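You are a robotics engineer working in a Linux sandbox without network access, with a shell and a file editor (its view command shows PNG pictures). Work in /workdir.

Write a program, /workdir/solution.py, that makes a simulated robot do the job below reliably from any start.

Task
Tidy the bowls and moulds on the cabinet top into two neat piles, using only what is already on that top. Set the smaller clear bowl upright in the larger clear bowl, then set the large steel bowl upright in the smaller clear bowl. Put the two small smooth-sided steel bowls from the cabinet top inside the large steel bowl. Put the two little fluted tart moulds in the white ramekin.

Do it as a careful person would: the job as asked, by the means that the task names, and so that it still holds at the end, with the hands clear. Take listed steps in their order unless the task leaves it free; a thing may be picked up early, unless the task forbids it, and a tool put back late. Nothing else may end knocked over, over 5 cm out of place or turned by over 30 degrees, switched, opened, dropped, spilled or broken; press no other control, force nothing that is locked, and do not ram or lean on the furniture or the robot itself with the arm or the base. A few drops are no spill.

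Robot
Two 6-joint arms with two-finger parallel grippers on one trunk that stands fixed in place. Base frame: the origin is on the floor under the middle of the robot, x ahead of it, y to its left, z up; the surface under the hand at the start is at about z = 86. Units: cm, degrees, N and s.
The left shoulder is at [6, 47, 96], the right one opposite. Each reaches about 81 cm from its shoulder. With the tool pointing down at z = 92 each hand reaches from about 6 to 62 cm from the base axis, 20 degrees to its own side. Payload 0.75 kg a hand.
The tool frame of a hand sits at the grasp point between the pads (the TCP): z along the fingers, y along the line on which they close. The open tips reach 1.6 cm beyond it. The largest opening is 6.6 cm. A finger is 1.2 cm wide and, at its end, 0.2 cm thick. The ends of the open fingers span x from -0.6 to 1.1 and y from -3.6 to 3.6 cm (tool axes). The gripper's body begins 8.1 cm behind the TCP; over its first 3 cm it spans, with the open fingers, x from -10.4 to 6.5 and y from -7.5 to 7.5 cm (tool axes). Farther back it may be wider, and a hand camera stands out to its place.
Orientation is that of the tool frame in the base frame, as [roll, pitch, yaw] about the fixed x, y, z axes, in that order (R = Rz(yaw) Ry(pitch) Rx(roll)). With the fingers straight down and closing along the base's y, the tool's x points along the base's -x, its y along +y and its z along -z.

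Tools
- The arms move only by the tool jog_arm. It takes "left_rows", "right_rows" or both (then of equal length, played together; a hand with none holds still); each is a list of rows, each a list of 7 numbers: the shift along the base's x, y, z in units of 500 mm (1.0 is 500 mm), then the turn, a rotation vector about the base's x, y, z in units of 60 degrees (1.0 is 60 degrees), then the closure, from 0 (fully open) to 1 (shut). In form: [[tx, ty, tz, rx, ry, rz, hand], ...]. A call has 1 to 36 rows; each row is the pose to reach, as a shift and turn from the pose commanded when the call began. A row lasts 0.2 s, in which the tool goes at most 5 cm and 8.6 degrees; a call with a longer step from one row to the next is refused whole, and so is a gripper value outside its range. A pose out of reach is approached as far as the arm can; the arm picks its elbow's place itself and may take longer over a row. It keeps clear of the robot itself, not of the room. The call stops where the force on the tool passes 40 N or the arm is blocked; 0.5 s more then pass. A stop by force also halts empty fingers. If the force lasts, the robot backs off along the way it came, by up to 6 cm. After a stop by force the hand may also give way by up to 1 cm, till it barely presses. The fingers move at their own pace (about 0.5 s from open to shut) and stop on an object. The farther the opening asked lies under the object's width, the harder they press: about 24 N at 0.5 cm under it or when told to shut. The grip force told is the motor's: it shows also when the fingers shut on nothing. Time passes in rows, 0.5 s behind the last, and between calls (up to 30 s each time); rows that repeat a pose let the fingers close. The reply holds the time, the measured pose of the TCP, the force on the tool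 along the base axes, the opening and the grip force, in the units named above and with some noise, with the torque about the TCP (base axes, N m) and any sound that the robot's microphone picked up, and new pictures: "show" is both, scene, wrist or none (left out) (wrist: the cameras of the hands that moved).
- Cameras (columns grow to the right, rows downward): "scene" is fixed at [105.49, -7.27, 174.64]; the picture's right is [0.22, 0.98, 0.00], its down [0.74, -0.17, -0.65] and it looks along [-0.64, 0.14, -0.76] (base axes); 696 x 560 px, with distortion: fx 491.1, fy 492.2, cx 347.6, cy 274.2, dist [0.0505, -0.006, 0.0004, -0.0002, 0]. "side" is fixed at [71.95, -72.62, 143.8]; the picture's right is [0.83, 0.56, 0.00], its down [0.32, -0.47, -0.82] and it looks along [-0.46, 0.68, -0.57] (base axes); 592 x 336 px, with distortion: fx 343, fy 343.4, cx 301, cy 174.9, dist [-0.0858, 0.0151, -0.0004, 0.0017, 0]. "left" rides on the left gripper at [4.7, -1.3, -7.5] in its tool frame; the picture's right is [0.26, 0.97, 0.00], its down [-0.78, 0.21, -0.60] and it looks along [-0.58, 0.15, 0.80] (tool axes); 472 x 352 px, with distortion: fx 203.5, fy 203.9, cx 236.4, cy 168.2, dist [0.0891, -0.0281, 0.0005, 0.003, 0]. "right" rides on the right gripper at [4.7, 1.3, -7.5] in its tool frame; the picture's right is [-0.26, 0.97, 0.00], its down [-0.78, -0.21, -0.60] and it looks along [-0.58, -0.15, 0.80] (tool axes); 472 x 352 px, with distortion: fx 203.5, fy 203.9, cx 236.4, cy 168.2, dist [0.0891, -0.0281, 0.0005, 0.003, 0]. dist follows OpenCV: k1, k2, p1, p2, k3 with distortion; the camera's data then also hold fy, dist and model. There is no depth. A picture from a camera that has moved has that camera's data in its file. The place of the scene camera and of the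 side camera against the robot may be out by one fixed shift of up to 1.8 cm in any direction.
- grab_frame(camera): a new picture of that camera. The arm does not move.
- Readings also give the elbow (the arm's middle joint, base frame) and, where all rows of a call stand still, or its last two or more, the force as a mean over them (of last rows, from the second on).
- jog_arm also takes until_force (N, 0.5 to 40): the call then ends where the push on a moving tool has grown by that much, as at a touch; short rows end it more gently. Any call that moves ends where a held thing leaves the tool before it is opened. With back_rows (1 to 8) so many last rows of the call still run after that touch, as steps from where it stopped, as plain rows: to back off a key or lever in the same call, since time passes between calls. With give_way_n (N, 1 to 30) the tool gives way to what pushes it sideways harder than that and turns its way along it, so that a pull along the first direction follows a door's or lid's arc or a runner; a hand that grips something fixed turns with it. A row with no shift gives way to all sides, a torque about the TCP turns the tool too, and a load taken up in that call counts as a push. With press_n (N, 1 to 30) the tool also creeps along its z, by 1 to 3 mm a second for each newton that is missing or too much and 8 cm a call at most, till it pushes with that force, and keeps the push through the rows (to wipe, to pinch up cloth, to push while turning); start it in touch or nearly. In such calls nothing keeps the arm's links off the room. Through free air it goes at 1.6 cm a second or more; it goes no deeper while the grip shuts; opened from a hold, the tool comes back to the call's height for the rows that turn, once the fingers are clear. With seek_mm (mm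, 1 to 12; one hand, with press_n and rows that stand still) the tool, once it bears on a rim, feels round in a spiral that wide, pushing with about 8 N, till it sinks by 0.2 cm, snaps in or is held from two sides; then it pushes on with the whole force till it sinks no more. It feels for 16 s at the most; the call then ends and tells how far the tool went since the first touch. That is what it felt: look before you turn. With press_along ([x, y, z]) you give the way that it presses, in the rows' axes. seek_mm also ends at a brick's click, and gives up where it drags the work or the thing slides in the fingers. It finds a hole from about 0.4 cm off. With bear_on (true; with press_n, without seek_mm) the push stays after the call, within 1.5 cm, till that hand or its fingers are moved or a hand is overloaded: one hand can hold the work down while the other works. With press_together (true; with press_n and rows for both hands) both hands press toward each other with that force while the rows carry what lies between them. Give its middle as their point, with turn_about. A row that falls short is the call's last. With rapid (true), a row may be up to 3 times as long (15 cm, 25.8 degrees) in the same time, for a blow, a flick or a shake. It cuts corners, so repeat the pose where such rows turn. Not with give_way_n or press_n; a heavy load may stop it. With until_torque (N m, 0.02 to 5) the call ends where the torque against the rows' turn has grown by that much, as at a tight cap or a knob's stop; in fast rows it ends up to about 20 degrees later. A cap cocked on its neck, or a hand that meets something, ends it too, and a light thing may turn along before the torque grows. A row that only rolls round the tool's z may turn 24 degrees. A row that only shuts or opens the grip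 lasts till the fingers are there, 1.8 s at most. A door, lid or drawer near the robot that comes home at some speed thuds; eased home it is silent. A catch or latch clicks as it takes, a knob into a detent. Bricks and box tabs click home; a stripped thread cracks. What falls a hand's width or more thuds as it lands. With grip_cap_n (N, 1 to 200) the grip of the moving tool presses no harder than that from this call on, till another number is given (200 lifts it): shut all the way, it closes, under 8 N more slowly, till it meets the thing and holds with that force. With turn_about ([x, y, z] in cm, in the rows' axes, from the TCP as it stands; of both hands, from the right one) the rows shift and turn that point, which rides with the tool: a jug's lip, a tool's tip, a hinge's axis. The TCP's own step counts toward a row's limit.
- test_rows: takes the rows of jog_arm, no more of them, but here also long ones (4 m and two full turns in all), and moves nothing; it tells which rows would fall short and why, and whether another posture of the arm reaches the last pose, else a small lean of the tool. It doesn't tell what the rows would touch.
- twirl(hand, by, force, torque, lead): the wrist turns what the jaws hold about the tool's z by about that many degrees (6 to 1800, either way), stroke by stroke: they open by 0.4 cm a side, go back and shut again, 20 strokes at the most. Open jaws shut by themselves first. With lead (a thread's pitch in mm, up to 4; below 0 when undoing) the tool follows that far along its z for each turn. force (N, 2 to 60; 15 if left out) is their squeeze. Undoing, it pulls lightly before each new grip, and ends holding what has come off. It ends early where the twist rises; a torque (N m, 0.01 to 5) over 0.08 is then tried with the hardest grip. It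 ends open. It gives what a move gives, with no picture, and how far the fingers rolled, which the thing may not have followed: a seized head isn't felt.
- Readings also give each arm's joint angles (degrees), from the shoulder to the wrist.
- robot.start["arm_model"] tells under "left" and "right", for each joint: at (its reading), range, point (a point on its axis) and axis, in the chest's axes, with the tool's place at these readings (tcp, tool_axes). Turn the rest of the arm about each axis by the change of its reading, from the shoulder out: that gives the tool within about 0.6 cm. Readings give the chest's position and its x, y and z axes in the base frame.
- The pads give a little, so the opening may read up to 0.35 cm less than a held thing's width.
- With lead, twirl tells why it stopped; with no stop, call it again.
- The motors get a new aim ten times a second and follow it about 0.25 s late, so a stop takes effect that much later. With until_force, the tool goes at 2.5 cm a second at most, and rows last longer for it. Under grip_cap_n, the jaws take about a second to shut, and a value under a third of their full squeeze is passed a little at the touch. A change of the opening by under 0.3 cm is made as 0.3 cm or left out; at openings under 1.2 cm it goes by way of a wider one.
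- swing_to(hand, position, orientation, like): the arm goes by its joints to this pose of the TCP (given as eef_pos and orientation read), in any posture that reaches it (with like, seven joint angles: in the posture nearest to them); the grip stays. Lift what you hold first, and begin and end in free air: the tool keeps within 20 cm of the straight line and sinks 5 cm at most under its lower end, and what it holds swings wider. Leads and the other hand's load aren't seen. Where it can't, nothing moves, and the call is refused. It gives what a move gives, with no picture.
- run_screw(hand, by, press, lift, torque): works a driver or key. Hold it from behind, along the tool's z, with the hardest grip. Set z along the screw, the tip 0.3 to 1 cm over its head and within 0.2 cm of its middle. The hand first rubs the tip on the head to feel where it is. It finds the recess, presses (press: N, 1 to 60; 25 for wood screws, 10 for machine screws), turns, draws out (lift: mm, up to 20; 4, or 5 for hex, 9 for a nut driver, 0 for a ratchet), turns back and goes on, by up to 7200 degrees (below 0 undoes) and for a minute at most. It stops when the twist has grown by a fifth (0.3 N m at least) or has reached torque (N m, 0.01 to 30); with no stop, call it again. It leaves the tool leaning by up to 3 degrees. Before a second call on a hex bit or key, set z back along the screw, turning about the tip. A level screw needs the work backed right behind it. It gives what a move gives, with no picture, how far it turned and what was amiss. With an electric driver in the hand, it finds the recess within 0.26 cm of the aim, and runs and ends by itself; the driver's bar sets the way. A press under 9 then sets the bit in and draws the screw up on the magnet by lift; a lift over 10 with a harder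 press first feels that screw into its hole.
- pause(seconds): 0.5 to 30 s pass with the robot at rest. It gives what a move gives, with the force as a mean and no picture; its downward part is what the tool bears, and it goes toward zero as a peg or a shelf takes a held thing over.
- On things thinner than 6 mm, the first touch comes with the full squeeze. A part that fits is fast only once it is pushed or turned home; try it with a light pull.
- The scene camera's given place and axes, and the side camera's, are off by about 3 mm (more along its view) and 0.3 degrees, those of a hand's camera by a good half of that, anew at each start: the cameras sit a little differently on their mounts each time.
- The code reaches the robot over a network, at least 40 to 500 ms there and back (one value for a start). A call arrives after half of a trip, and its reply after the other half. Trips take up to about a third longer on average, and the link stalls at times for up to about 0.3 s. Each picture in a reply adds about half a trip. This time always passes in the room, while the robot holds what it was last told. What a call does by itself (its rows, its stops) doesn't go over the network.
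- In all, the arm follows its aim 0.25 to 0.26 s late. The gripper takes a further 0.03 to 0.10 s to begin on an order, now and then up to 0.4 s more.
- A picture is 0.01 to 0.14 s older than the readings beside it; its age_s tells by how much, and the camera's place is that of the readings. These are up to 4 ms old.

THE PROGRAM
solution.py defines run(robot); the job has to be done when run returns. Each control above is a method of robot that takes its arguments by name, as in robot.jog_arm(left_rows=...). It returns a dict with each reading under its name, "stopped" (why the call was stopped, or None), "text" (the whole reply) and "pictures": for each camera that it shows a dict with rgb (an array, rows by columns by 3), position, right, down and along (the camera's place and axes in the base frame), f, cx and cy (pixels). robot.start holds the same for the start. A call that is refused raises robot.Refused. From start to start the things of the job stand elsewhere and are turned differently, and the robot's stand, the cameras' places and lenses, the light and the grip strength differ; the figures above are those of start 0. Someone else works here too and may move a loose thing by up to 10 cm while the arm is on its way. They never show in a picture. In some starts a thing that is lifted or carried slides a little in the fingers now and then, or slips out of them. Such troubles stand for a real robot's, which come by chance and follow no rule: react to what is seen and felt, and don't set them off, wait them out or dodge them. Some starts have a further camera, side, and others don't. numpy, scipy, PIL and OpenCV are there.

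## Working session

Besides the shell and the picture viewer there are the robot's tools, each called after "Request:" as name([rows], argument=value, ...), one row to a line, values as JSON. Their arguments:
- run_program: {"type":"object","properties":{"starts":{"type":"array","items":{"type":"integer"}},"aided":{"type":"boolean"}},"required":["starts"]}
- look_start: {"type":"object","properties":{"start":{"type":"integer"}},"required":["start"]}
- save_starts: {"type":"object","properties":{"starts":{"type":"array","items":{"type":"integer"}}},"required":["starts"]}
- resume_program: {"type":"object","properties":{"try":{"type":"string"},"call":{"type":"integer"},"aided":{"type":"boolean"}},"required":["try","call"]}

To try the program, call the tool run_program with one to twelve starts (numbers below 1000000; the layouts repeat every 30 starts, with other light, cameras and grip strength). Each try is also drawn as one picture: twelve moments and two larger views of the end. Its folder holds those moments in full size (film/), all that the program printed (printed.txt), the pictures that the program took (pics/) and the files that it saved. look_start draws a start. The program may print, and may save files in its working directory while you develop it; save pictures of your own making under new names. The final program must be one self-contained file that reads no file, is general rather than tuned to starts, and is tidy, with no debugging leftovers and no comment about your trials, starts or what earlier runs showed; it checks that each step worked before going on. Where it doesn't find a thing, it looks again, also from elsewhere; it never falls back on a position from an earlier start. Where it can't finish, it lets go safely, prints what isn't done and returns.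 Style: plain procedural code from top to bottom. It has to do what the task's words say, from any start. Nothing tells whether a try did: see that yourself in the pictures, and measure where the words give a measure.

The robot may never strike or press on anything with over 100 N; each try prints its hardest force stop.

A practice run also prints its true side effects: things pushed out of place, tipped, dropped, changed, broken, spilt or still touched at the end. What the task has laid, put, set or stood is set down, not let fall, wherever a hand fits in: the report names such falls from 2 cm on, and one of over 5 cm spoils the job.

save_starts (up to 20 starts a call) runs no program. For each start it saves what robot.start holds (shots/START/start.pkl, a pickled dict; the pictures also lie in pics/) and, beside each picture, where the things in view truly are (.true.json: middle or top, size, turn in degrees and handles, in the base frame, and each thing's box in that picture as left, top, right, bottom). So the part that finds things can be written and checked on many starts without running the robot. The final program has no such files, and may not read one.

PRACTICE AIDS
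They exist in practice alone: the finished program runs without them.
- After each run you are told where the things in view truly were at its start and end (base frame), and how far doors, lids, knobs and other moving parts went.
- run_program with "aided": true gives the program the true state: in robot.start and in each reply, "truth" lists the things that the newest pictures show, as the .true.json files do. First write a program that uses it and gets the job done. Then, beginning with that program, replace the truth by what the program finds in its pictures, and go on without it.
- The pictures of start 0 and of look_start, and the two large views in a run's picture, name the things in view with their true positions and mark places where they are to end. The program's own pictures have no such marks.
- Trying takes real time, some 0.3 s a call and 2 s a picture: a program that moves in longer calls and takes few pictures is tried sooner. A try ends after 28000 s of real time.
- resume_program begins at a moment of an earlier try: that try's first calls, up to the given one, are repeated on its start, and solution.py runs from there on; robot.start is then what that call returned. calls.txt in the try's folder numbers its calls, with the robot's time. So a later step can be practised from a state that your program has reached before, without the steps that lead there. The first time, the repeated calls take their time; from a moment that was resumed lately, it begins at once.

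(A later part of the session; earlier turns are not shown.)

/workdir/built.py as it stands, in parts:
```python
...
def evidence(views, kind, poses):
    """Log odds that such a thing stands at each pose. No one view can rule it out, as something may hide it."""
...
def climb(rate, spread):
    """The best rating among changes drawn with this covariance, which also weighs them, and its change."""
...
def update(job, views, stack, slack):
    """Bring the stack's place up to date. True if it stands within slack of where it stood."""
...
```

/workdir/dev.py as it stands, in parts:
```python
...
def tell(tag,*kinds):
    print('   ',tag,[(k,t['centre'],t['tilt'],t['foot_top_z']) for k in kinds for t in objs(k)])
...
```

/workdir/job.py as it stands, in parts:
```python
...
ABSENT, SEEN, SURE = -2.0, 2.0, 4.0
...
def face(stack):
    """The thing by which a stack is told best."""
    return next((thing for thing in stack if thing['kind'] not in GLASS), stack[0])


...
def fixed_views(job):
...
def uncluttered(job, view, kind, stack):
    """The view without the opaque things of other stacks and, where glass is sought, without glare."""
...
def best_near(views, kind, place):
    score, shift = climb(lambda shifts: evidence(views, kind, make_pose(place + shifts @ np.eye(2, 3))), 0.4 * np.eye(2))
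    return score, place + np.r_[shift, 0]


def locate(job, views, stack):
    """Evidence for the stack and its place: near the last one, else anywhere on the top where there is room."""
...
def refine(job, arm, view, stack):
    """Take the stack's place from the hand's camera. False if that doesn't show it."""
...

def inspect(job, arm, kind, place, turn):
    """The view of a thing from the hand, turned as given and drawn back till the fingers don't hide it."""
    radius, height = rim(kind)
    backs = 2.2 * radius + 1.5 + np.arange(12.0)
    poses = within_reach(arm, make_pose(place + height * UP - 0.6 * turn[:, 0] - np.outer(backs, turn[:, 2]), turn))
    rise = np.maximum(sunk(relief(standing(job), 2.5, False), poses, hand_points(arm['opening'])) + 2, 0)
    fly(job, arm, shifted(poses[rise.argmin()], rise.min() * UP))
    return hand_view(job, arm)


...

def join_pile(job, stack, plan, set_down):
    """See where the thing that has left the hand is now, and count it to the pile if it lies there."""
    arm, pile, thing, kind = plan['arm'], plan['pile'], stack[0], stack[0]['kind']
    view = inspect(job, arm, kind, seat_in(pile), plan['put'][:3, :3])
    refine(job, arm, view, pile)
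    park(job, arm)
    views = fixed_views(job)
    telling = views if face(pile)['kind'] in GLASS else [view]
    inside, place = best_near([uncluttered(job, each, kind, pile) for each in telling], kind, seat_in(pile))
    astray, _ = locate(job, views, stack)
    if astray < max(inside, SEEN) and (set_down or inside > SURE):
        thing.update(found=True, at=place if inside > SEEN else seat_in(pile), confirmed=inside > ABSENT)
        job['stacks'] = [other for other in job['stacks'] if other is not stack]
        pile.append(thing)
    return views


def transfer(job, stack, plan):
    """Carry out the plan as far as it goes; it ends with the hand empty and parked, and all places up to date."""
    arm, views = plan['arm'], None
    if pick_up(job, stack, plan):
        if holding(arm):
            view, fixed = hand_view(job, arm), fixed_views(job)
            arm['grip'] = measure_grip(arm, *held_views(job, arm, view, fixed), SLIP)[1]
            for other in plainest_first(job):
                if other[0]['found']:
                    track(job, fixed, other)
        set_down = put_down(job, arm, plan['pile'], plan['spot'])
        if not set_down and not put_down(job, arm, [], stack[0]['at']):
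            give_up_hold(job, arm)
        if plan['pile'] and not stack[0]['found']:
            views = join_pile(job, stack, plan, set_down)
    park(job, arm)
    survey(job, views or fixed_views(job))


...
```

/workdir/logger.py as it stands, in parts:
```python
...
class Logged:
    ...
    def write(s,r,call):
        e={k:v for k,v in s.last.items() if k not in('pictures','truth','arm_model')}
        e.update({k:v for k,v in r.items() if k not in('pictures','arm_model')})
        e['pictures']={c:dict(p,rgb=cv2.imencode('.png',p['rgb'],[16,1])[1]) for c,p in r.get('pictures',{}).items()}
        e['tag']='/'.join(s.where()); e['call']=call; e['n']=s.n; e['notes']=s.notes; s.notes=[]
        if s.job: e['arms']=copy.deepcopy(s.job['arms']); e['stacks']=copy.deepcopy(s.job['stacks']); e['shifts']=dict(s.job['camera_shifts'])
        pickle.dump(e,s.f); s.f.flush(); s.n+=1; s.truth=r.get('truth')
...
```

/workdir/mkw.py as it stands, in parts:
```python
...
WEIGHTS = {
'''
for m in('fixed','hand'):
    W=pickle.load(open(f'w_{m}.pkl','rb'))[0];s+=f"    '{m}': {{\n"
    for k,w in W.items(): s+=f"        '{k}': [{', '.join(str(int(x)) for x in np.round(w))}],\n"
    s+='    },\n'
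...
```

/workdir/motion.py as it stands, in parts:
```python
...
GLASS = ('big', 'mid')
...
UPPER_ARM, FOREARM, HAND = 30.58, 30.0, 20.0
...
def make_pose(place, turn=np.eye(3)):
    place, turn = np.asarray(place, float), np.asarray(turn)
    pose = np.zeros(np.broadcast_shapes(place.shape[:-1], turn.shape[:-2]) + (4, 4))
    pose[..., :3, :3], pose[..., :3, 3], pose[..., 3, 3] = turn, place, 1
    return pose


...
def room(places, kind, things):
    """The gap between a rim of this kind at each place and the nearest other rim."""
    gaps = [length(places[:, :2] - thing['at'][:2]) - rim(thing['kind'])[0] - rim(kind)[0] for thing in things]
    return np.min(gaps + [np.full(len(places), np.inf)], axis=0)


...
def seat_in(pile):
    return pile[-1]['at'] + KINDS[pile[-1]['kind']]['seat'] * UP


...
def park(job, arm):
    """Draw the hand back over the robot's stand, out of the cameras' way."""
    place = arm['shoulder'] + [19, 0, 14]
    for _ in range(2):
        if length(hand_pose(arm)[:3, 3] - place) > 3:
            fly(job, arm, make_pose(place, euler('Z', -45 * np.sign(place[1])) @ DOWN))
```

```bash
cd /workdir && cat sight.py; cat train3.py; cat mkw.py; cat build.py
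```

```text
from motion import *
from weights import WEIGHTS
PIXELS_PER_CM = 8.0

# ---------------------------------------------------------------- pictures

def blur(image, sigma):
    return cv2.GaussianBlur(image, (0, 0), sigma)


def make_view(picture, camera):
    """clear is 1 where the picture counts; layers caches what is worked out from it."""
    axes = np.column_stack([picture['right'], picture['down'], picture['along']])
    return dict(picture=picture, weights=WEIGHTS['hand' if camera in SHOULDER else 'fixed'], layers={},
                pose=make_pose(picture['position'], axes), clear=np.ones(picture['rgb'].shape[:2], np.float32))


def pixels(view, x, y):
    """From a camera's normalised coordinates to its picture."""
    fx, fy, cx, cy = (float(view['picture'][key]) for key in ('f', 'fy', 'cx', 'cy'))
    k1, k2, p1, p2, k3 = map(float, view['picture']['dist'])
    square = np.minimum(x * x + y * y, 2.2)
    swell = 1 + square * (k1 + square * (k2 + square * k3))
    return (fx * (x * swell + 2 * p1 * x * y + p2 * (square + 2 * x * x)) + cx,
            fy * (y * swell + 2 * p2 * x * y + p1 * (square + 2 * y * y)) + cy)


def hide(view, points, margin):
    """Leave the part of the picture that these points span out of account."""
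    x, y, z = apply(np.linalg.inv(view['pose']), points).T
    if z.max() > 1:
        corners = np.column_stack(pixels(view, x / np.maximum(z, 0.3), y / np.maximum(z, 0.3)))
        hull = cv2.convexHull(np.clip(corners, -5000, 5000).round().astype(np.int32))
        cv2.fillConvexPoly(view['clear'], hull, 0)
        cv2.polylines(view['clear'], [hull], True, 0, 2 * margin + 1)


def hide_fingers(view, hand, width):
    tip, root = grid([-0.4, 0.9], [-0.1, 0.3], [1.8]), grid([-2, 2.3], [0.4, 2.9], [-4.3])
    knuckle = np.vstack([grid([-2.4, 2.9], [0.5, 2.9], [-5.4]), grid([-2.4, 2], [0.6, 2.9], [-7.3])])
    for side in (-1, 1):
        for part in (tip, knuckle):
            hide(view, apply(hand, (np.vstack([part, root]) + [0, width / 2, 0]) * [1, side, 1]), 4)


def hide_arm(view, hand, elbow, shoulder):
    hide_fingers(view, hand, 1.5)
    for part in (grid([-3, 3], [-7.7, 7.7], [-7, -13]), grid([-10.5, 8], [-3.5, 3.5], [-7, -13]),
                 grid([-4, 4], [-4, 4], [-11, -23])):
        hide(view, apply(hand, part), 2)
    cube = grid([-3, 3], [-3, 3], [-3, 3])
    for end in (hand[:3, 3] - HAND * hand[:3, 2], shoulder):
        hide(view, np.vstack([end + cube, elbow + cube]), 2)


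def layers(view, shrink):
    """Edge direction (two layers), texture and light, and again texture and light with the tint, shrunk so much."""
    if shrink not in view['layers']:
        rgb = cv2.resize(view['picture']['rgb'].astype(np.float32), None, fx=1 / shrink, fy=1 / shrink,
                         interpolation=cv2.INTER_AREA)
        red, green, blue = cv2.split(np.log((rgb + 20) / 120))
        light = blur(red + green + blue, 0.7) / 3
        gy, gx = (slope - blur(slope, 3) for slope in np.gradient(light))
        energy = blur(gx * gx + gy * gy, 0.8)
        scale = energy + 4 * float(np.percentile(energy, 25)) + 4e-6
        texture = np.log(1 + energy / 2e-4) / 3
        view['layers'][shrink] = (
            cv2.merge([blur(gx * gx - gy * gy, 0.8) / scale, blur(2 * gx * gy, 0.8) / scale, texture, light]),
            cv2.merge([texture, light, blur(green + blue - 2 * red, 1.2)]))
    return view['layers'][shrink]


def sample(image, u, v):
    values = cv2.remap(image, u.reshape(len(u), -1), v.reshape(len(v), -1), cv2.INTER_LINEAR)
    return np.moveaxis(values.reshape(u.shape + (-1,)), -1, 0)


def curves(kind, eye, spokes):
    """Radius, height and visibility, along each spoke, of the outline, near rim, inner wall and inner floor."""
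    shape = KINDS[kind]
    radii, heights = np.transpose(shape['wall'])
    toward = eye[:, :2] @ spokes[:, :2].T
    outermost = np.arctan2(radii - toward[..., None], eye[:, 2, None, None] - heights).argmax(-1)
    r, z = np.empty((2, len(eye), 4, len(spokes)), np.float32)
    waist = 0.53 * heights[-1]
    r[:, 0], z[:, 0] = radii[outermost], heights[outermost]
    r[:, 1], z[:, 1] = rim(kind)
    r[:, 2], z[:, 2] = np.interp(waist, heights, radii) - shape['thick'], waist
    r[:, 3], z[:, 3] = shape['floor'], 0.4
    part = (float(heights[-1]) - z) / np.maximum(eye[:, 2, None, None] - z, 0.1)
    at_rim = (r * (1 - part)) ** 2 + 2 * r * (1 - part) * part * toward[:, None]
    seen = at_rim + (part * length(eye[:, :2])[:, None, None]) ** 2 < (radii[-1] - 0.3) ** 2
    seen[:, 0], seen[:, 1] = True, outermost < len(radii) - 1
    return r, z, seen


def cues(view, kind, poses):
    """For each pose, what the picture shows along the curves of such a thing; hidden parts add nothing."""
    spokes, tangents = (points.astype(np.float32) for points in (ring(1, 0, 36), np.cross(UP, ring(1, 0, 36))))
    to_camera = (np.linalg.inv(view['pose']) @ poses).astype(np.float32)
    turn, place = to_camera[:, :3, :3], to_camera[:, :3, 3]
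    eye = -np.einsum('kij,ki->kj', turn, place)
    r, z, seen = curves(kind, eye, spokes)
    spoke, tangent = (turn @ spokes.T)[:, None], (turn @ tangents.T)[:, None]
    x, y, depth = (r * spoke[:, :, i] + z * turn[:, i, 2, None, None] + place[:, i, None, None] for i in range(3))
    depth = np.maximum(depth, 0.5)
    x, y = x / depth, y / depth
    nx, ny = y * tangent[:, :, 2] - tangent[:, :, 1], tangent[:, :, 0] - x * tangent[:, :, 2]
    norm = np.hypot(nx, ny) + 1e-6
    nx, ny = nx / norm, ny / norm
    u, v = pixels(view, x, y)
    steep = np.clip((eye[:, 2] / length(eye) - 0.3) / 0.15, 0, 1)
    seen = seen * sample(view['clear'], u, v)[0] * steep[:, None, None]

    detail = view['picture']['f'] / np.median(depth[:, 0, ::6]) / PIXELS_PER_CM
    shrink = max(2 ** (round(2 * np.log2(detail)) / 2), 1)
    on_curve, beside_curve = layers(view, shrink)
    u, v = (u + 0.5) / shrink - 0.5, (v + 0.5) / shrink - 0.5
    cos, sin, texture, light = sample(on_curve, u, v)
    edge = cos * (nx * nx - ny * ny) + 2 * sin * nx * ny
    inside, outside = (sample(beside_curve, u[:, 0] + out * nx[:, 0], v[:, 0] + out * ny[:, 0]) for out in (-2.5, 3))
    step, tint = np.tanh((inside[1] - outside[1]) / 0.3), np.tanh((inside[2] - outside[2]) / 0.05)
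    along = np.stack([(cue * seen).mean(2) for cue in (1, edge, texture, light)], -1).reshape(len(poses), -1)
    across = np.stack([(cue * seen[:, 0]).mean(1) for cue in (tint, step, abs(step), outside[0])], -1)
    return np.hstack([along, across])


def evidence(views, kind, poses):
    """Log odds that such a thing stands at each pose. No one view can rule it out, as something may hide it."""
    odds = np.zeros(len(poses))
    for view in views:
        for i in range(0, len(poses), 1500):
            odds[i:i + 1500] += np.logaddexp(cues(view, kind, poses[i:i + 1500]) @ view['weights'][kind], -5)
    return odds


def climb(rate, spread):
    """The best rating among changes drawn with this covariance, which also weighs them, and its change."""
    rng, root = np.random.default_rng(0), np.linalg.cholesky(spread)
    best, cloud = np.zeros(len(spread)), 1.5 * np.eye(len(spread))
    for count in [250 * len(spread)] + [50 * len(spread)] * (2 * len(spread)):
        tries = np.vstack([best, rng.multivariate_normal(best, cloud, count)])
        ratings = rate(tries @ root.T) - 0.5 * length(tries) ** 2
        elite = tries[np.argsort(-ratings)[:20]]
        best, cloud = elite[0], 0.15 * cloud + 0.85 * np.cov(elite.T)
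    return ratings.max(), root @ best
from train import *
W,_,_,C=pickle.load(open('w_hand.pkl','rb'));rng=np.random.default_rng(0)
runs=OLD+sorted(r for g in sys.argv[1:] for r in glob.glob(f'runs/{g}*'))
D={'cup':[],'mould':[]}
for key,v,items in near_views(C,W,runs,False):
    for k in D:
        base=[p for kk,p,_ in items if kk==CON[k]]
        if not base or (k=='cup' and base[0][2,3]<86.3): continue
        b=base[0];ray=v['pose'][:3,3]-b[:3,3];dist=length(ray);ray/=dist
        if dist>33 or ray[2]<.55: continue
        ins=sorted([(p,t) for kk,p,t in items if kk==k and close(p,b)],key=lambda x:x[0][2,3]);vm=occl(v,items,k,b)
        if cues(vm,CON[k],b[None])[0,0]<.6: continue
        top=ins[-1][0] if ins else b;d=rng.normal(size=(70,3))*rng.choice([.15,.35,.7],(70,1))*[1,1,.5];d[0]=0
        near=rng.normal(size=(400,3))*[.63,.63,0];pen=.5*length(near)**2/.4
        e=dict(run=key[0],n=len(ins),pen=pen)
        if ins:
            seat=b[:3,3]+(KINDS[CON[k]]['seat']+(len(ins)-1)*KINDS[k]['seat'])*UP
            e.update(pos=(cues(vm,k,shifted(top,d)),d),tilt=ins[-1][1],test=cues(vm,k,make_pose(seat+near)),err=length((seat+near-top[:3,3])[:,:2]))
        if len(ins)<2: e['neg']=cues(vm,k,shifted(top,near+KINDS[k if ins else CON[k]]['seat']*UP))
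        D[k].append(e)
OUT={}
for k,E in D.items():
    def train(S):
        w=W[k];Neg=[]
        for it in range(4):
            Neg+=[e['neg'][np.argsort(e['pen']-e['neg']@w)[:2]] for e in S if 'neg' in e]
            w=fit([e['pos'] for e in S if 'pos' in e and e['tilt']<13],np.vstack(Neg[len(Neg)//3:]),lam=.5)
        return w
    rs=sorted({e['run'] for e in E})
    for f in range(3):
        w=train([e for e in E if rs.index(e['run'])%3!=f])
        for e in E:
            if rs.index(e['run'])%3==f: e['w']=w
    for name in('old','cv'):
        ww=lambda e:W[k] if name=='old' else e['w'];P=lambda x:np.percentile(x,[0,5,25,50,75,95,100]).round(1)
        for n in(0,1,2):
            S=[e for e in E if e['n']==n];o=f'{k} {name} n={n} ({len(S)})'
            if n: o+=f" pos{P([(e['test']@ww(e)-e['pen']).max() for e in S])} err{P([e['err'][(e['test']@ww(e)-e['pen']).argmax()] for e in S])[3:]}"
            if n<2: o+=f" next{P([(e['neg']@ww(e)-e['pen']).max() for e in S])}"
            print(o.replace('  ',' ').replace('  ',' '))
    OUT[k]=train(E)
pickle.dump((OUT,),open('w_nested.pkl','wb'))
import pickle,numpy as np
s='''# What each cue counts toward the log odds of a thing. For its outline, near rim, inner wall and inner
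# floor in turn: being in sight, an edge along it, texture, light. Then, across the outline: the step in
# tint, the step in light and its size, and the texture outside.
WEIGHTS = {
'''
for m in('fixed','hand'):
    W=pickle.load(open(f'w_{m}.pkl','rb'))[0];s+=f"    '{m}': {{\n"
    for k,w in W.items(): s+=f"        '{k}': [{', '.join(str(int(x)) for x in np.round(w))}],\n"
    s+='    },\n'
open('weights.py','w').write(s+'}\n');print(s)
import re,sys,shutil
m=open('motion.py').read();s=open('sight.py').read();j=open('job.py').read();w=open('weights.py').read()
cut=lambda t:(t[:t.index('# -----')],t[t.index('# -----'):])
(mh,mb),(sh,sb),(jh,jb)=cut(m),cut(s),cut(j)
strip=lambda h:'\n'.join(l for l in h.split('\n') if not l.startswith('from ')).strip('\n')
out='\n\n'.join([mh.rstrip('\n'),strip(jh),strip(sh),w.strip('\n')])+'\n\n\n'+'\n\n\n'.join(x.strip('\n') for x in(mb,sb,jb))+'\n'
open('built.py','w').write(out)
shutil.copy('built.py' if sys.argv[1:]==['final'] else 'dev_solution.py','solution.py')
print(len(out.split('\n')),'lines; longest',max(map(len,out.split('\n'))))
```

```bash
cd /workdir && export OMP_NUM_THREADS=1 OPENBLAS_NUM_THREADS=1 && sed -i 's/cues(vm,CON\[k\],b\[None\])\[0,0\]<.6/cues(vm,CON[k],b[None])[0,0]<.3/' train3.py && time python3 train3.py 007_start3 009 010; cat dev_solution.py; cat logger.py; cat weights.py; cat train.py
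```

```text
cup old n=0 (45) next[-19.7 -18.5 -15.2 -13.1 -10.8 -6.5 -4.5]
cup old n=1 (48) pos[-1.3 -0.4 2.5 3.8 5.7 7.7 9.6] err[0.2 0.4 0.8 1.6] next[-4.9 -4.1 -1.3 3.4 5.8 7.2 9. ]
cup old n=2 (35) pos[-6.3 -3.3 -0.2 3.6 5.8 10.9 13.4] err[0.4 0.6 1.5 1.7]
cup cv n=0 (45) next[-13.3 -11.3 -8.3 -6.5 -4.2 0. 1.5]
cup cv n=1 (48) pos[-0.8 2.7 4.7 5.6 6.5 9.1 11.1] err[0.2 0.4 0.4 0.9] next[-7. -6.2 -3.6 -2.5 -0.9 1.5 4.2]
cup cv n=2 (35) pos[-7.5 -0.9 2.6 4.1 6.2 8.8 9.5] err[0.3 0.6 1.5 1.9]
mould old n=0 (71) next[-15.9 -12.5 -8.4 -6.6 -3.6 -1.7 0.2]
mould old n=1 (54) pos[-5.6 -2.4 5.2 7. 9.1 10.6 11.1] err[0.1 0.2 0.4 1.5] next[-10. -4.6 1.5 3.2 4.9 7.3 9. ]
mould old n=2 (34) pos[-3.8 1. 4.4 6.5 8.2 10.5 12.6] err[0.2 0.3 0.6 1.1]
mould cv n=0 (71) next[-12.7 -11.6 -8.5 -5.8 -3.2 -1.2 -0.6]
mould cv n=1 (54) pos[-2.6 1.3 3.6 4.8 7.6 9.6 10.6] err[0.1 0.2 0.4 1.2] next[-10.5 -5.6 -3.2 -2. -0.7 2. 4. ]
mould cv n=2 (34) pos[ 2.1 4.4 6.1 8.1 9.7 11.7 13.8] err[0.3 0.4 0.6 0.7]
import sys; sys.path.insert(0,'/workdir')
import importlib.util, logger
def run(robot):
    spec=importlib.util.spec_from_file_location('built','/workdir/built.py');B=importlib.util.module_from_spec(spec);spec.loader.exec_module(B)
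    R=logger.Logged(robot)
    logger.watched(B,R,'climb sight best_near locate measure_grip plan_step pick_up put_down lower carry join_pile'.split())
    try: B.run(R)
    finally: R.write({},None)
import pickle, cv2, numpy as np, sys, copy
KN={20.0:'big',17.0:'mid',13.0:'steel',8.0:'ramekin',7.6:'cup',6.4:'mould'}
class Logged:
    def __init__(s,robot):
        s.r=robot; s.start=robot.start; s.Refused=robot.Refused; s.f=open('log.pkl','wb'); s.n=0; s.job=None; s.notes=[]
        s.last=robot.start; s.write(robot.start,None)
    def where(s):
        f=sys._getframe(2);o=[]
        while f:
            if 'job' in f.f_locals and isinstance(f.f_locals['job'],dict): s.job=f.f_locals['job'];o.append(f.f_code.co_name)
            f=f.f_back
        return [n for n in o[::-1] if n not in('run','add_to_pile','transfer','play','wrapper')]
    def write(s,r,call):
        e={k:v for k,v in s.last.items() if k not in('pictures','truth','arm_model')}
        e.update({k:v for k,v in r.items() if k not in('pictures','arm_model')})
        e['pictures']={c:dict(p,rgb=cv2.imencode('.png',p['rgb'],[16,1])[1]) for c,p in r.get('pictures',{}).items()}
        e['tag']='/'.join(s.where()); e['call']=call; e['n']=s.n; e['notes']=s.notes; s.notes=[]
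        if s.job: e['arms']=copy.deepcopy(s.job['arms']); e['stacks']=copy.deepcopy(s.job['stacks']); e['shifts']=dict(s.job['camera_shifts'])
        pickle.dump(e,s.f); s.f.flush(); s.n+=1; s.truth=r.get('truth')
    def jog_arm(s,**k):
        r=s.r.jog_arm(**k); s.last=r; s.write(r,k); return r
    def grab_frame(s,**k):
        r=s.r.grab_frame(**k); s.write(r,k); return r
def load(path,pics=True):
    L=[];f=open(path if path.endswith('.pkl') else path+'/log.pkl','rb')
    while True:
        try: e=pickle.load(f)
        except Exception: return L
        L.append(e)
def pic(e,cam):
    p=e['pictures'][cam]; return dict(p,rgb=cv2.imdecode(p['rgb'],1))
def objs(truth,kind=None):
    return [dict(t,kind=KN[t['size'][0]]) for t in truth or [] if 'centre' in t and 'size' in t and t['size'][0] in KN and kind in(None,KN[t['size'][0]])]
def watched(module,R,names):
    def slim(x):
        if isinstance(x,dict): return {k:slim(v) for k,v in x.items() if k in('kind','at','found','cost','grip','pick','put','spot','side','error','confirmed','pose','arm','seat')}
        if isinstance(x,(list,tuple)): return [slim(v) for v in x]
        return copy.deepcopy(x) if isinstance(x,(np.ndarray,np.generic,float,int,str,bool,type(None))) else None
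    def wrap(name,f):
        def wrapper(*a):
            before=slim(a);r=f(*a);R.notes.append(dict(f=name,before=before,after=slim(a),r=slim(r),by=sys._getframe(1).f_code.co_name));return r
        return wrapper
    for n in names: setattr(module,n,wrap(n,getattr(module,n)))
# What each cue counts toward the log odds of a thing. For its outline, near rim, inner wall and inner
# floor in turn: being in sight, an edge along it, texture, light. Then, across the outline: the step in
# tint, the step in light and its size, and the texture outside.
WEIGHTS = {
    'fixed': {
        'ramekin': [-27, 19, 2, 6, -1, 20, 9, 9, 5, -2, 2, 8, -4, -3, 1, 2, -2, 3, -5, 2],
        'steel': [-29, 10, 11, -1, -5, 7, 11, 3, 2, 10, 8, -6, -4, -1, 5, 0, -9, -1, -2, -7],
        'cup': [-27, 9, 12, 0, -5, 7, 10, 2, 1, -6, 0, -2, 0, 7, 7, -2, -12, 2, 3, -13],
        'mould': [-24, 13, 14, -1, -6, 14, 10, 10, 6, -18, 4, 8, -2, 12, 5, 0, -2, 1, -1, -14],
        'big': [-40, 29, 15, 0, -3, 20, 12, -3, 3, 1, 2, 5, 2, 4, 10, 3, 23, -6, -6, -15],
        'mid': [-40, 31, 13, 1, -3, 21, 16, -2, 2, -3, 7, 8, 1, 5, 8, -1, 24, -7, -19, -10],
    },
    'hand': {
        'ramekin': [-38, 30, 1, 7, -9, 26, 5, 10, 4, 7, 0, 8, -4, 4, 3, 2, 2, 6, -5, 2],
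        'steel': [-31, 18, 9, 2, -7, 14, 7, 1, -3, 24, 0, -6, -7, 8, 3, 1, -9, -5, -2, -5],
        'cup': [-30, 10, 11, 0, -7, 18, 9, 2, 0, 2, 5, -9, -6, 20, -2, 2, -7, 1, 4, -6],
        'mould': [-26, 14, 8, 3, -5, 12, 8, 6, 6, -19, 2, -1, -1, 17, -2, 4, 0, 4, -3, -2],
        'big': [-34, 41, -1, 19, -8, 27, 12, 3, 3, 10, -4, 9, -3, 14, 0, 7, 26, -11, -20, -16],
        'mid': [-26, 31, -1, 13, -10, 23, 8, 0, 2, 8, -1, 8, -2, 19, -4, 7, 20, -7, -23, -9],
    },
}
from data import *
from scipy.optimize import minimize
from scipy.ndimage import maximum_filter
from scipy.special import expit,logsumexp
CON={'mid':'big','steel':'mid','cup':'steel','mould':'ramekin'}
OLD=[f'runs/006_start{s}' for s in(0,2,3,5,9,10,13,15,21,26)]
def chunk(v,k,P): return np.vstack([cues(v,k,P[i:i+1500]) for i in range(0,len(P),1500)])
def close(p,q): return length(p[:2,3]-q[:2,3])<3
def occl(v,items,kind,p0=None):
    v=dict(v,clear=v['clear'].copy())
    if kind in GLASS: v['clear']*=blur(v['picture']['rgb'].max(2),2)<240
    for k,p,_ in items:
        if k not in GLASS and (not close(p,p0) if p0 is not None else kind in GLASS): hide(v,apply(p,shell_points(k)),2)
    return v
def usable(items,k,p,near):
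    mates=[(kk,q) for kk,q,_ in items if q is not p and close(p,q)]
    if k in GLASS: return all(kk in GLASS for kk,q in mates)
    if k in('cup','mould'): return not mates or (near and not any(kk==k and q[2,3]>p[2,3] for kk,q in mates))
    return True
def positives(v,items,kind,rng,near,src):
    out=[]
    for k,p,tl in items:
        ray=v['pose'][:3,3]-p[:3,3];dist=length(ray);ray/=dist
        if k!=kind or tl>(5 if near else 8) or not usable(items,k,p,near) or (near and dist>50) or ray[2]<(.5 if near else .42): continue
        d=rng.normal(size=(70,3))*rng.choice([.15,.35,.7],(70,1));d[0]=0
        if not near: d[:,2]=0
        F=cues(occl(v,items,k,p),k,shifted(p,d+near*1.5*np.outer(d@ray,ray)))
        if F[0,0]>.3: out.append((F,d,src,p))
    return out
def negatives(v,items,kind,w,near):
    c=v['pose'][:3,3];h=max(min(c[2]-86,30),12);box=(c[0]-h,c[0]+h,c[1]-h,c[1]+h) if near else (22,86,-56,56);step=h/32 if near else .7
    xs,ys=np.arange(box[0],box[1],step),np.arange(box[2],box[3],step)
    G=grid(xs,ys,[86.]);vm=occl(v,items,kind);F=chunk(vm,kind,make_pose(G));sc=F@w
    for k,p,_ in items:
        if k==kind: sc[length(G[:,:2]-p[:2,3])<(2 if p[2,3]<86.3 else 9)]=-99
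    sc[F[:,0]<.1]=-99
    m=sc.reshape(len(xs),-1);pk=np.flatnonzero((maximum_filter(m,3)==m).ravel()&(sc>-99));pk=pk[np.argsort(-sc[pk])][:12 if near else 25]
    ok=np.flatnonzero(sc>-99);out=[F[pk],F[np.random.choice(ok,4)]] if len(ok) else [F[:0]]
    for k,p,_ in items:
        if near or kind in('mid','steel'):
            same=[q for kk,q,_ in items if kk==kind and length(q[:2,3]-p[:2,3])<4]
            if (CON.get(kind)==k and not same) or (k==kind in('cup','mould') and len(same)==1 and p[2,3]>86.25):
                F=cues(vm,kind,shifted(p,np.random.normal(size=(300,3))*[.5,.5,0]+KINDS[k]['seat']*UP));out.append(F[np.argsort(-F@w)[:2]])
    return np.vstack(out)
def fit(Pos,N,lam=1.0,l2=.006):
    A=np.array([p[0] for p in Pos]).astype(float);D=np.array([p[1] for p in Pos]);N=N.astype(float)
    T=np.exp(-.5*(D**2).sum(2)/.13**2);T/=T.sum(1,keepdims=True);P=np.einsum('nk,nkf->nf',T,A)
    def f(w):
        sp=P@w;sn=N@w;vp=P[:,0];vn=np.maximum(N[:,0],.3)
        a=np.logaddexp(0,4*vp-sp);b=np.logaddexp(0,sn+2*vn);S=A@w;Z=logsumexp(S,1)
        g=-expit(4*vp-sp)@P+.25*expit(sn+2*vn)@N+lam*(np.einsum('nk,nkf->f',np.exp(S-Z[:,None]),A)-P.sum(0))
        return (a.sum()+.25*b.sum()+lam*(Z-sp).sum())/len(P)+l2*w@w/20,g/len(P)+l2*w/10
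    return minimize(f,np.zeros(A.shape[2]),jac=True,method='L-BFGS-B').x
def report(k,Pos,Neg,w):
    sp=np.array([(p[0]@w).max() for p in Pos]);e=np.array([length(p[1][(p[0]@w).argmax()]) for p in Pos]);sn=np.sort(Neg@w)[::-1]
    print(k,len(sp),'pos',np.percentile(sp,[0,2,10,50]).round(1),'neg',sn[[0,3,10,50]].round(1),'err',np.percentile(e,[50,90,99]).round(2).tolist(),flush=True)
def refit(v,items,W,c,sig,x0,near,spread):
    vv=dict(v,pose=np.linalg.inv(moved(x0,c)[0])@v['pose'])
    use=[(k,p,occl(vv,items,k,p)['clear']) for k,p,tl in items if tl<5 and usable(items,k,p,near)]
    use=[(k,p,m) for k,p,m in use if cues(dict(vv,clear=m),k,p[None])[0,0]>.1]
    if not use: return x0,0
    sc,x=climb(lambda X:sum(np.logaddexp(cues(dict(v,clear=m),k,moved(X+x0,c)@p)@W[k],-5) for k,p,m in use)-.5*(((X+x0)/sig)**2).sum(1),np.diag((sig*spread)**2));return x+x0,sc
def far_views(C,W,runs,redo):
    sig=np.array([.8,.8,.8,.2,.2,.2]);done=set()
    def fin(key,cam,p,items,e):
        v=make_view(p,cam);c=v['pose'][:3,3]
        for s in SHOULDER: hide_arm(v,readpose(e,s),np.array(e[s+'_elbow']),SHOULDER[s])
        if key not in C or (redo and key not in done): C[key]=refit(v,items,W,c,sig,C.get(key,np.zeros(6)),False,.4 if key in C else 1)[0]
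        done.add(key);v['pose']=np.linalg.inv(moved(C[key],c)[0])@v['pose'];return v
    for s in sorted(map(int,os.listdir('shots'))):
        S=shot(s);items=[(t['kind'],make_pose(t['at']),0) for t in shot_things(s)]
        for cam in('scene','side'):
            if cam in S['pictures']: yield (s,cam),fin((s,cam),cam,S['pictures'][cam],items,S),items
    for run in runs:
        for e in load(run):
            for cam in('scene','side'):
                old=e['tag']=='survey' and not(run[-6:]=='start0' and 170<e['n']<360)
                if cam in e['pictures'] and (old or e['tag'].endswith('join_pile/fixed_views') or e['tag']=='take_stock/fixed_views' and e['n']<6):
                    items=true_items(e)
                    if len(items)>=6: yield (run,e['n'],cam),fin((run,cam),cam,pic(e,cam),items,e),items
def near_views(C,W,runs,redo):
    O=pickle.load(open('wfit2.pkl','rb'));sig=np.array([.7,.7,.7,3,3,3])
    for run in runs:
        L=load(run)
        for e in L:
            for side in SHOULDER:
                key=(run,e['n'])
                if side not in e['pictures'] or not e['n']: continue
                if run in OLD and (e['tag'] not in('dest','hover','entry','after') or key not in O or max(s[1] for s in O[key]['ss'])<4): continue
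                if run not in OLD and e['arms'][side]['held']: continue
                v=make_view(pic(e,side),side);hand=readpose(e,side);hide_fingers(v,hand,e[side+'_opening']);items=true_items(e);c=hand[:3,3]
                if key not in C:
                    if run in OLD: C[key]=O[key]['x']
                    else:
                        arm=dict(e['arms'][side],error=L[e['n']+1]['arms'][side]['error']);M=hand@np.linalg.inv(hand_pose(arm))
                        x0=np.r_[apply(M,c[None])[0]-c,Rotation.from_matrix(M[:3,:3]).as_rotvec(degrees=True)];x0[:2]+=frame_shift(L)
                        C[key]=refit(v,items,W,c,sig*2,x0,True,.25)[0]
                elif redo: C[key]=refit(v,items,W,c,sig*1.5,C[key],True,.2)[0]
                v['pose']=np.linalg.inv(moved(C[key],c)[0])@v['pose'];yield key,v,items
def frame_shift(L):
    e=[e for e in L if 'overlook' in e['tag']][0];T=true_items([e for e in L if 'scene' in e['pictures'] and e['n']][0])
    return np.median([min((s[0]['at'][:2]-p[:2,3] for k,p,_ in T if k==s[0]['kind']),key=length,default=np.zeros(2)) for s in e['stacks']],0)
if __name__=='__main__':
    m=sys.argv[1];near=m=='hand';rng=np.random.default_rng(0);runs=OLD+sorted(r for g in sys.argv[2:] for r in glob.glob(f'runs/{g}*'))
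    if os.path.exists(f'w_{m}.pkl'): W,_,_,C=pickle.load(open(f'w_{m}.pkl','rb'))
    else:
        C=pickle.load(open('fit_near.pkl' if near else 'fit_far.pkl','rb'))[3];W={k:np.array([-15,16,14,0,0,8,0,0,0,0,0,0,0,6,3,0,8*(k in GLASS),0,0,-12.]) for k in KINDS}
    Neg={k:[] for k in KINDS}
    for rnd in range(3):
        Pos={k:[] for k in KINDS}
        for i,(key,v,items) in enumerate((near_views if near else far_views)(C,W,runs,rnd==1)):
            for k in KINDS:
                Pos[k]+=positives(v,items,k,rng,near,key)
                if i%3==rnd: Neg[k].append(negatives(v,items,k,W[k],near))
        for k in KINDS:
            W[k]=fit(Pos[k],np.vstack(Neg[k]))
            if rnd==2: report(k,Pos[k],np.vstack(Neg[k]),W[k])
    pickle.dump((W,Pos,Neg,C),open(f'w_{m}.pkl','wb'))
real	0m11.368s
user	0m11.029s
sys	0m0.308s
```

```bash
cd /workdir && export OMP_NUM_THREADS=1 OPENBLAS_NUM_THREADS=1 && python3 - <<'E'
import re
s=open('mkw.py').read()
s=s.replace("for m in('fixed','hand'):","for m in('fixed','hand','nested'):")
s=s.replace("# tint, the step in light and its size, and the texture outside.","# tint, the step in light and its size, and the texture outside. There is a set for the fixed cameras, one\n# for the hands' cameras, and one for a hand's look at the topmost thing in a pile.")
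open('mkw.py','w').write(s)
j=open('job.py').read()
old=j[j.index("def join_pile("):j.index("def transfer(")]
new='''def look_into(job, arm, pile, kind, turn):
    """The evidence for one more thing of this kind in the pile, and its place. It ends with the hand parked."""
    if face(pile)['kind'] in GLASS:
        refine(job, arm, inspect(job, arm, kind, seat_in(pile), turn), pile)
        park(job, arm)
        return best_near([uncluttered(job, view, kind, pile) for view in fixed_views(job)], kind, seat_in(pile))
    best = -np.inf, seat_in(pile)
    for framed in (kind, face(pile)['kind'], 'mid'):
        if best[0] < SEEN:
            view = inspect(job, arm, framed, seat_in(pile), turn)
            refine(job, arm, view, pile)
            view = dict(uncluttered(job, view, kind, pile), weights=WEIGHTS['nested'])
            best = max(best, best_near([view], kind, seat_in(pile)), key=lambda finding: finding[0])
    park(job, arm)
    return best


def join_pile(job, stack, plan, set_down):
    """See where the thing that has left the hand is now, and count it to the pile if it lies there."""
    pile, thing = plan['pile'], stack[0]
    inside, place = look_into(job, plan['arm'], pile, thing['kind'], plan['put'][:3, :3])
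    astray, _ = locate(job, fixed_views(job), stack)
    if astray < max(inside, SEEN) and (set_down or inside > SURE):
        thing.update(found=True, at=place if inside > SEEN else seat_in(pile), confirmed=inside > ABSENT)
        job['stacks'] = [other for other in job['stacks'] if other is not stack]
        pile.append(thing)


'''
print(old)
E
python3 mkw.py | tail -12
```

```text
def join_pile(job, stack, plan, set_down):
    """See where the thing that has left the hand is now, and count it to the pile if it lies there."""
    arm, pile, thing, kind = plan['arm'], plan['pile'], stack[0], stack[0]['kind']
    view = inspect(job, arm, kind, seat_in(pile), plan['put'][:3, :3])
    refine(job, arm, view, pile)
    park(job, arm)
    views = fixed_views(job)
    telling = views if face(pile)['kind'] in GLASS else [view]
    inside, place = best_near([uncluttered(job, each, kind, pile) for each in telling], kind, seat_in(pile))
    astray, _ = locate(job, views, stack)
    if astray < max(inside, SEEN) and (set_down or inside > SURE):
        thing.update(found=True, at=place if inside > SEEN else seat_in(pile), confirmed=inside > ABSENT)
        job['stacks'] = [other for other in job['stacks'] if other is not stack]
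        pile.append(thing)
    return views



        'ramekin': [-38, 30, 1, 7, -9, 26, 5, 10, 4, 7, 0, 8, -4, 4, 3, 2, 2, 6, -5, 2],
        'steel': [-31, 18, 9, 2, -7, 14, 7, 1, -3, 24, 0, -6, -7, 8, 3, 1, -9, -5, -2, -5],
        'cup': [-30, 10, 11, 0, -7, 18, 9, 2, 0, 2, 5, -9, -6, 20, -2, 2, -7, 1, 4, -6],
        'mould': [-26, 14, 8, 3, -5, 12, 8, 6, 6, -19, 2, -1, -1, 17, -2, 4, 0, 4, -3, -2],
        'big': [-34, 41, -1, 19, -8, 27, 12, 3, 3, 10, -4, 9, -3, 14, 0, 7, 26, -11, -20, -16],
        'mid': [-26, 31, -1, 13, -10, 23, 8, 0, 2, 8, -1, 8, -2, 19, -4, 7, 20, -7, -23, -9],
    },
    'nested': {
        'cup': [-12, 9, 9, 6, -9, 16, 9, 2, -3, 2, -1, 0, -6, 10, -3, 1, 2, 1, 2, 0],
        'mould': [-9, 3, 6, -8, 3, 2, -3, 0, 0, -15, 4, -8, -3, 7, -5, 7, -5, 5, -5, 5],
    },
```

```bash
cd /workdir && export OMP_NUM_THREADS=1 OPENBLAS_NUM_THREADS=1 && python3 - <<'E'
j=open('job.py').read()
old=j[j.index("def join_pile("):j.index("def transfer(")]
new='''def look_into(job, arm, pile, kind, turn):
    """Evidence for one more thing in an opaque pile, and its place. The hand draws back while it can't tell."""
    findings = []
    for farther in (1, 5, 9):
        view = inspect(job, arm, kind, seat_in(pile), turn, farther)
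        refine(job, arm, view, pile)
        view = dict(uncluttered(job, view, kind, pile), weights=WEIGHTS['nested'])
        findings.append(best_near([view], kind, seat_in(pile)))
        if findings[-1][0] > SEEN:
            break
    return max(findings, key=lambda finding: finding[0])


def join_pile(job, stack, plan, set_down):
    """See where the thing that has left the hand is now, and count it to the pile if it lies there."""
    arm, pile, thing, kind = plan['arm'], plan['pile'], stack[0], stack[0]['kind']
    turn, clear = plan['put'][:3, :3], face(pile)['kind'] in GLASS
    if clear:
        refine(job, arm, inspect(job, arm, kind, seat_in(pile), turn), pile)
    else:
        inside, place = look_into(job, arm, pile, kind, turn)
    park(job, arm)
    views = fixed_views(job)
    if clear:
        inside, place = best_near([uncluttered(job, view, kind, pile) for view in views], kind, seat_in(pile))
    astray, _ = locate(job, views, stack)
    if astray < max(inside, SEEN) and (set_down or inside > SURE):
        thing.update(found=True, at=place if inside > SEEN else seat_in(pile), confirmed=inside > ABSENT)
        job['stacks'] = [other for other in job['stacks'] if other is not stack]
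        pile.append(thing)
    return views


'''
j=j.replace(old,new)
j=j.replace("def inspect(job, arm, kind, place, turn):","def inspect(job, arm, kind, place, turn, farther=0):")
j=j.replace("backs = 2.2 * radius + 1.5 + np.arange(12.0)","backs = 2.2 * radius + 1.5 + farther + np.arange(12.0)")
open('job.py','w').write(j)
E
python3 build.py; awk 'length>120 {print FILENAME": "FNR": "$0}' motion.py sight.py job.py weights.py
```

```text
1052 lines; longest 123
motion.py: 140:     return make_pose(arm['shoulder'] + UPPER_ARM * upper[..., 2] + FOREARM * forearm[..., 2] + HAND * hand[..., 2], hand)
motion.py: 203:         inside = np.maximum(np.interp(r + margin + kind['thick'], radii, levels), kind['seat'] if hollow else levels[-1])
motion.py: 218:     """A frame in the wall, so deep below the rim and with z up the wall. The thing's middle is to its inward side in y."""
motion.py: 243:     """Cost and hand pose for each way (yaw, shift, tilt, roll) to hold a thing as low over its seat as there is room."""
motion.py: 297:                 best = dict(cost=cost.min(), arm=arm, grip=grip, pick=picks[cost.argmin()], put=put, pile=pile, spot=spot)
job.py: 61:     score, shift = climb(lambda shifts: evidence(views, kind, make_pose(place + shifts @ np.eye(2, 3))), 0.4 * np.eye(2))
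job.py: 100:     marks = [(uncluttered(job, view, stack[0]['kind'], stack), stack[0]) for stack in job['stacks'] if stack[0]['found']]
```

```bash
cd /workdir && export OMP_NUM_THREADS=1 OPENBLAS_NUM_THREADS=1 && python3 - <<'E'
m=open('motion.py').read();j=open('job.py').read()
def rep(t,a,b):
    assert t.count(a)==1,a
    return t.replace(a,b)
m=rep(m,"""    return make_pose(arm['shoulder'] + UPPER_ARM * upper[..., 2] + FOREARM * forearm[..., 2] + HAND * hand[..., 2], hand)
""","""    place = arm['shoulder'] + UPPER_ARM * upper[..., 2] + FOREARM * forearm[..., 2] + HAND * hand[..., 2]
    return make_pose(place, hand)
""")
m=rep(m,"""        inside = np.maximum(np.interp(r + margin + kind['thick'], radii, levels), kind['seat'] if hollow else levels[-1])
""","""        floor = kind['seat'] if hollow else levels[-1]
        inside = np.maximum(np.interp(r + margin + kind['thick'], radii, levels), floor)
""")
m=rep(m,"""A frame in the wall, so deep below the rim and with z up the wall. The thing's middle is to its inward side in y.""","""A frame in the wall, so deep below the rim, with z up the wall. inward: the side in y of the thing's middle.""")
m=rep(m,"""Cost and hand pose for each way (yaw, shift, tilt, roll) to hold a thing as low over its seat as there is room.""","""Cost and hand pose for each way (yaw, shift, tilt, roll) to hold a thing as low over its seat as it goes.""")
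m=rep(m,"""                best = dict(cost=cost.min(), arm=arm, grip=grip, pick=picks[cost.argmin()], put=put, pile=pile, spot=spot)
    return best
""","""                best = dict(cost=cost.min(), grip=grip, pick=picks[cost.argmin()], put=put)
    return dict(best, arm=arm, pile=pile, spot=spot)
""")
j=rep(j,"""    score, shift = climb(lambda shifts: evidence(views, kind, make_pose(place + shifts @ np.eye(2, 3))), 0.4 * np.eye(2))
    return score, place + np.r_[shift, 0]
""","""    level = np.eye(2, 3)
    score, shift = climb(lambda shifts: evidence(views, kind, make_pose(place + shifts @ level)), 0.4 * np.eye(2))
    return score, place + shift @ level
""")
j=rep(j,"""    marks = [(uncluttered(job, view, stack[0]['kind'], stack), stack[0]) for stack in job['stacks'] if stack[0]['found']]
""","""    marks = [(uncluttered(job, view, stack[0]['kind'], stack), stack[0])
             for stack in job['stacks'] if stack[0]['found']]
""")
open('motion.py','w').write(m);open('job.py','w').write(j)
E
python3 build.py; awk 'length>120 {print FILENAME": "FNR": "$0}' built.py; python3 -c "import built"
```

```text
1056 lines; longest 120
```

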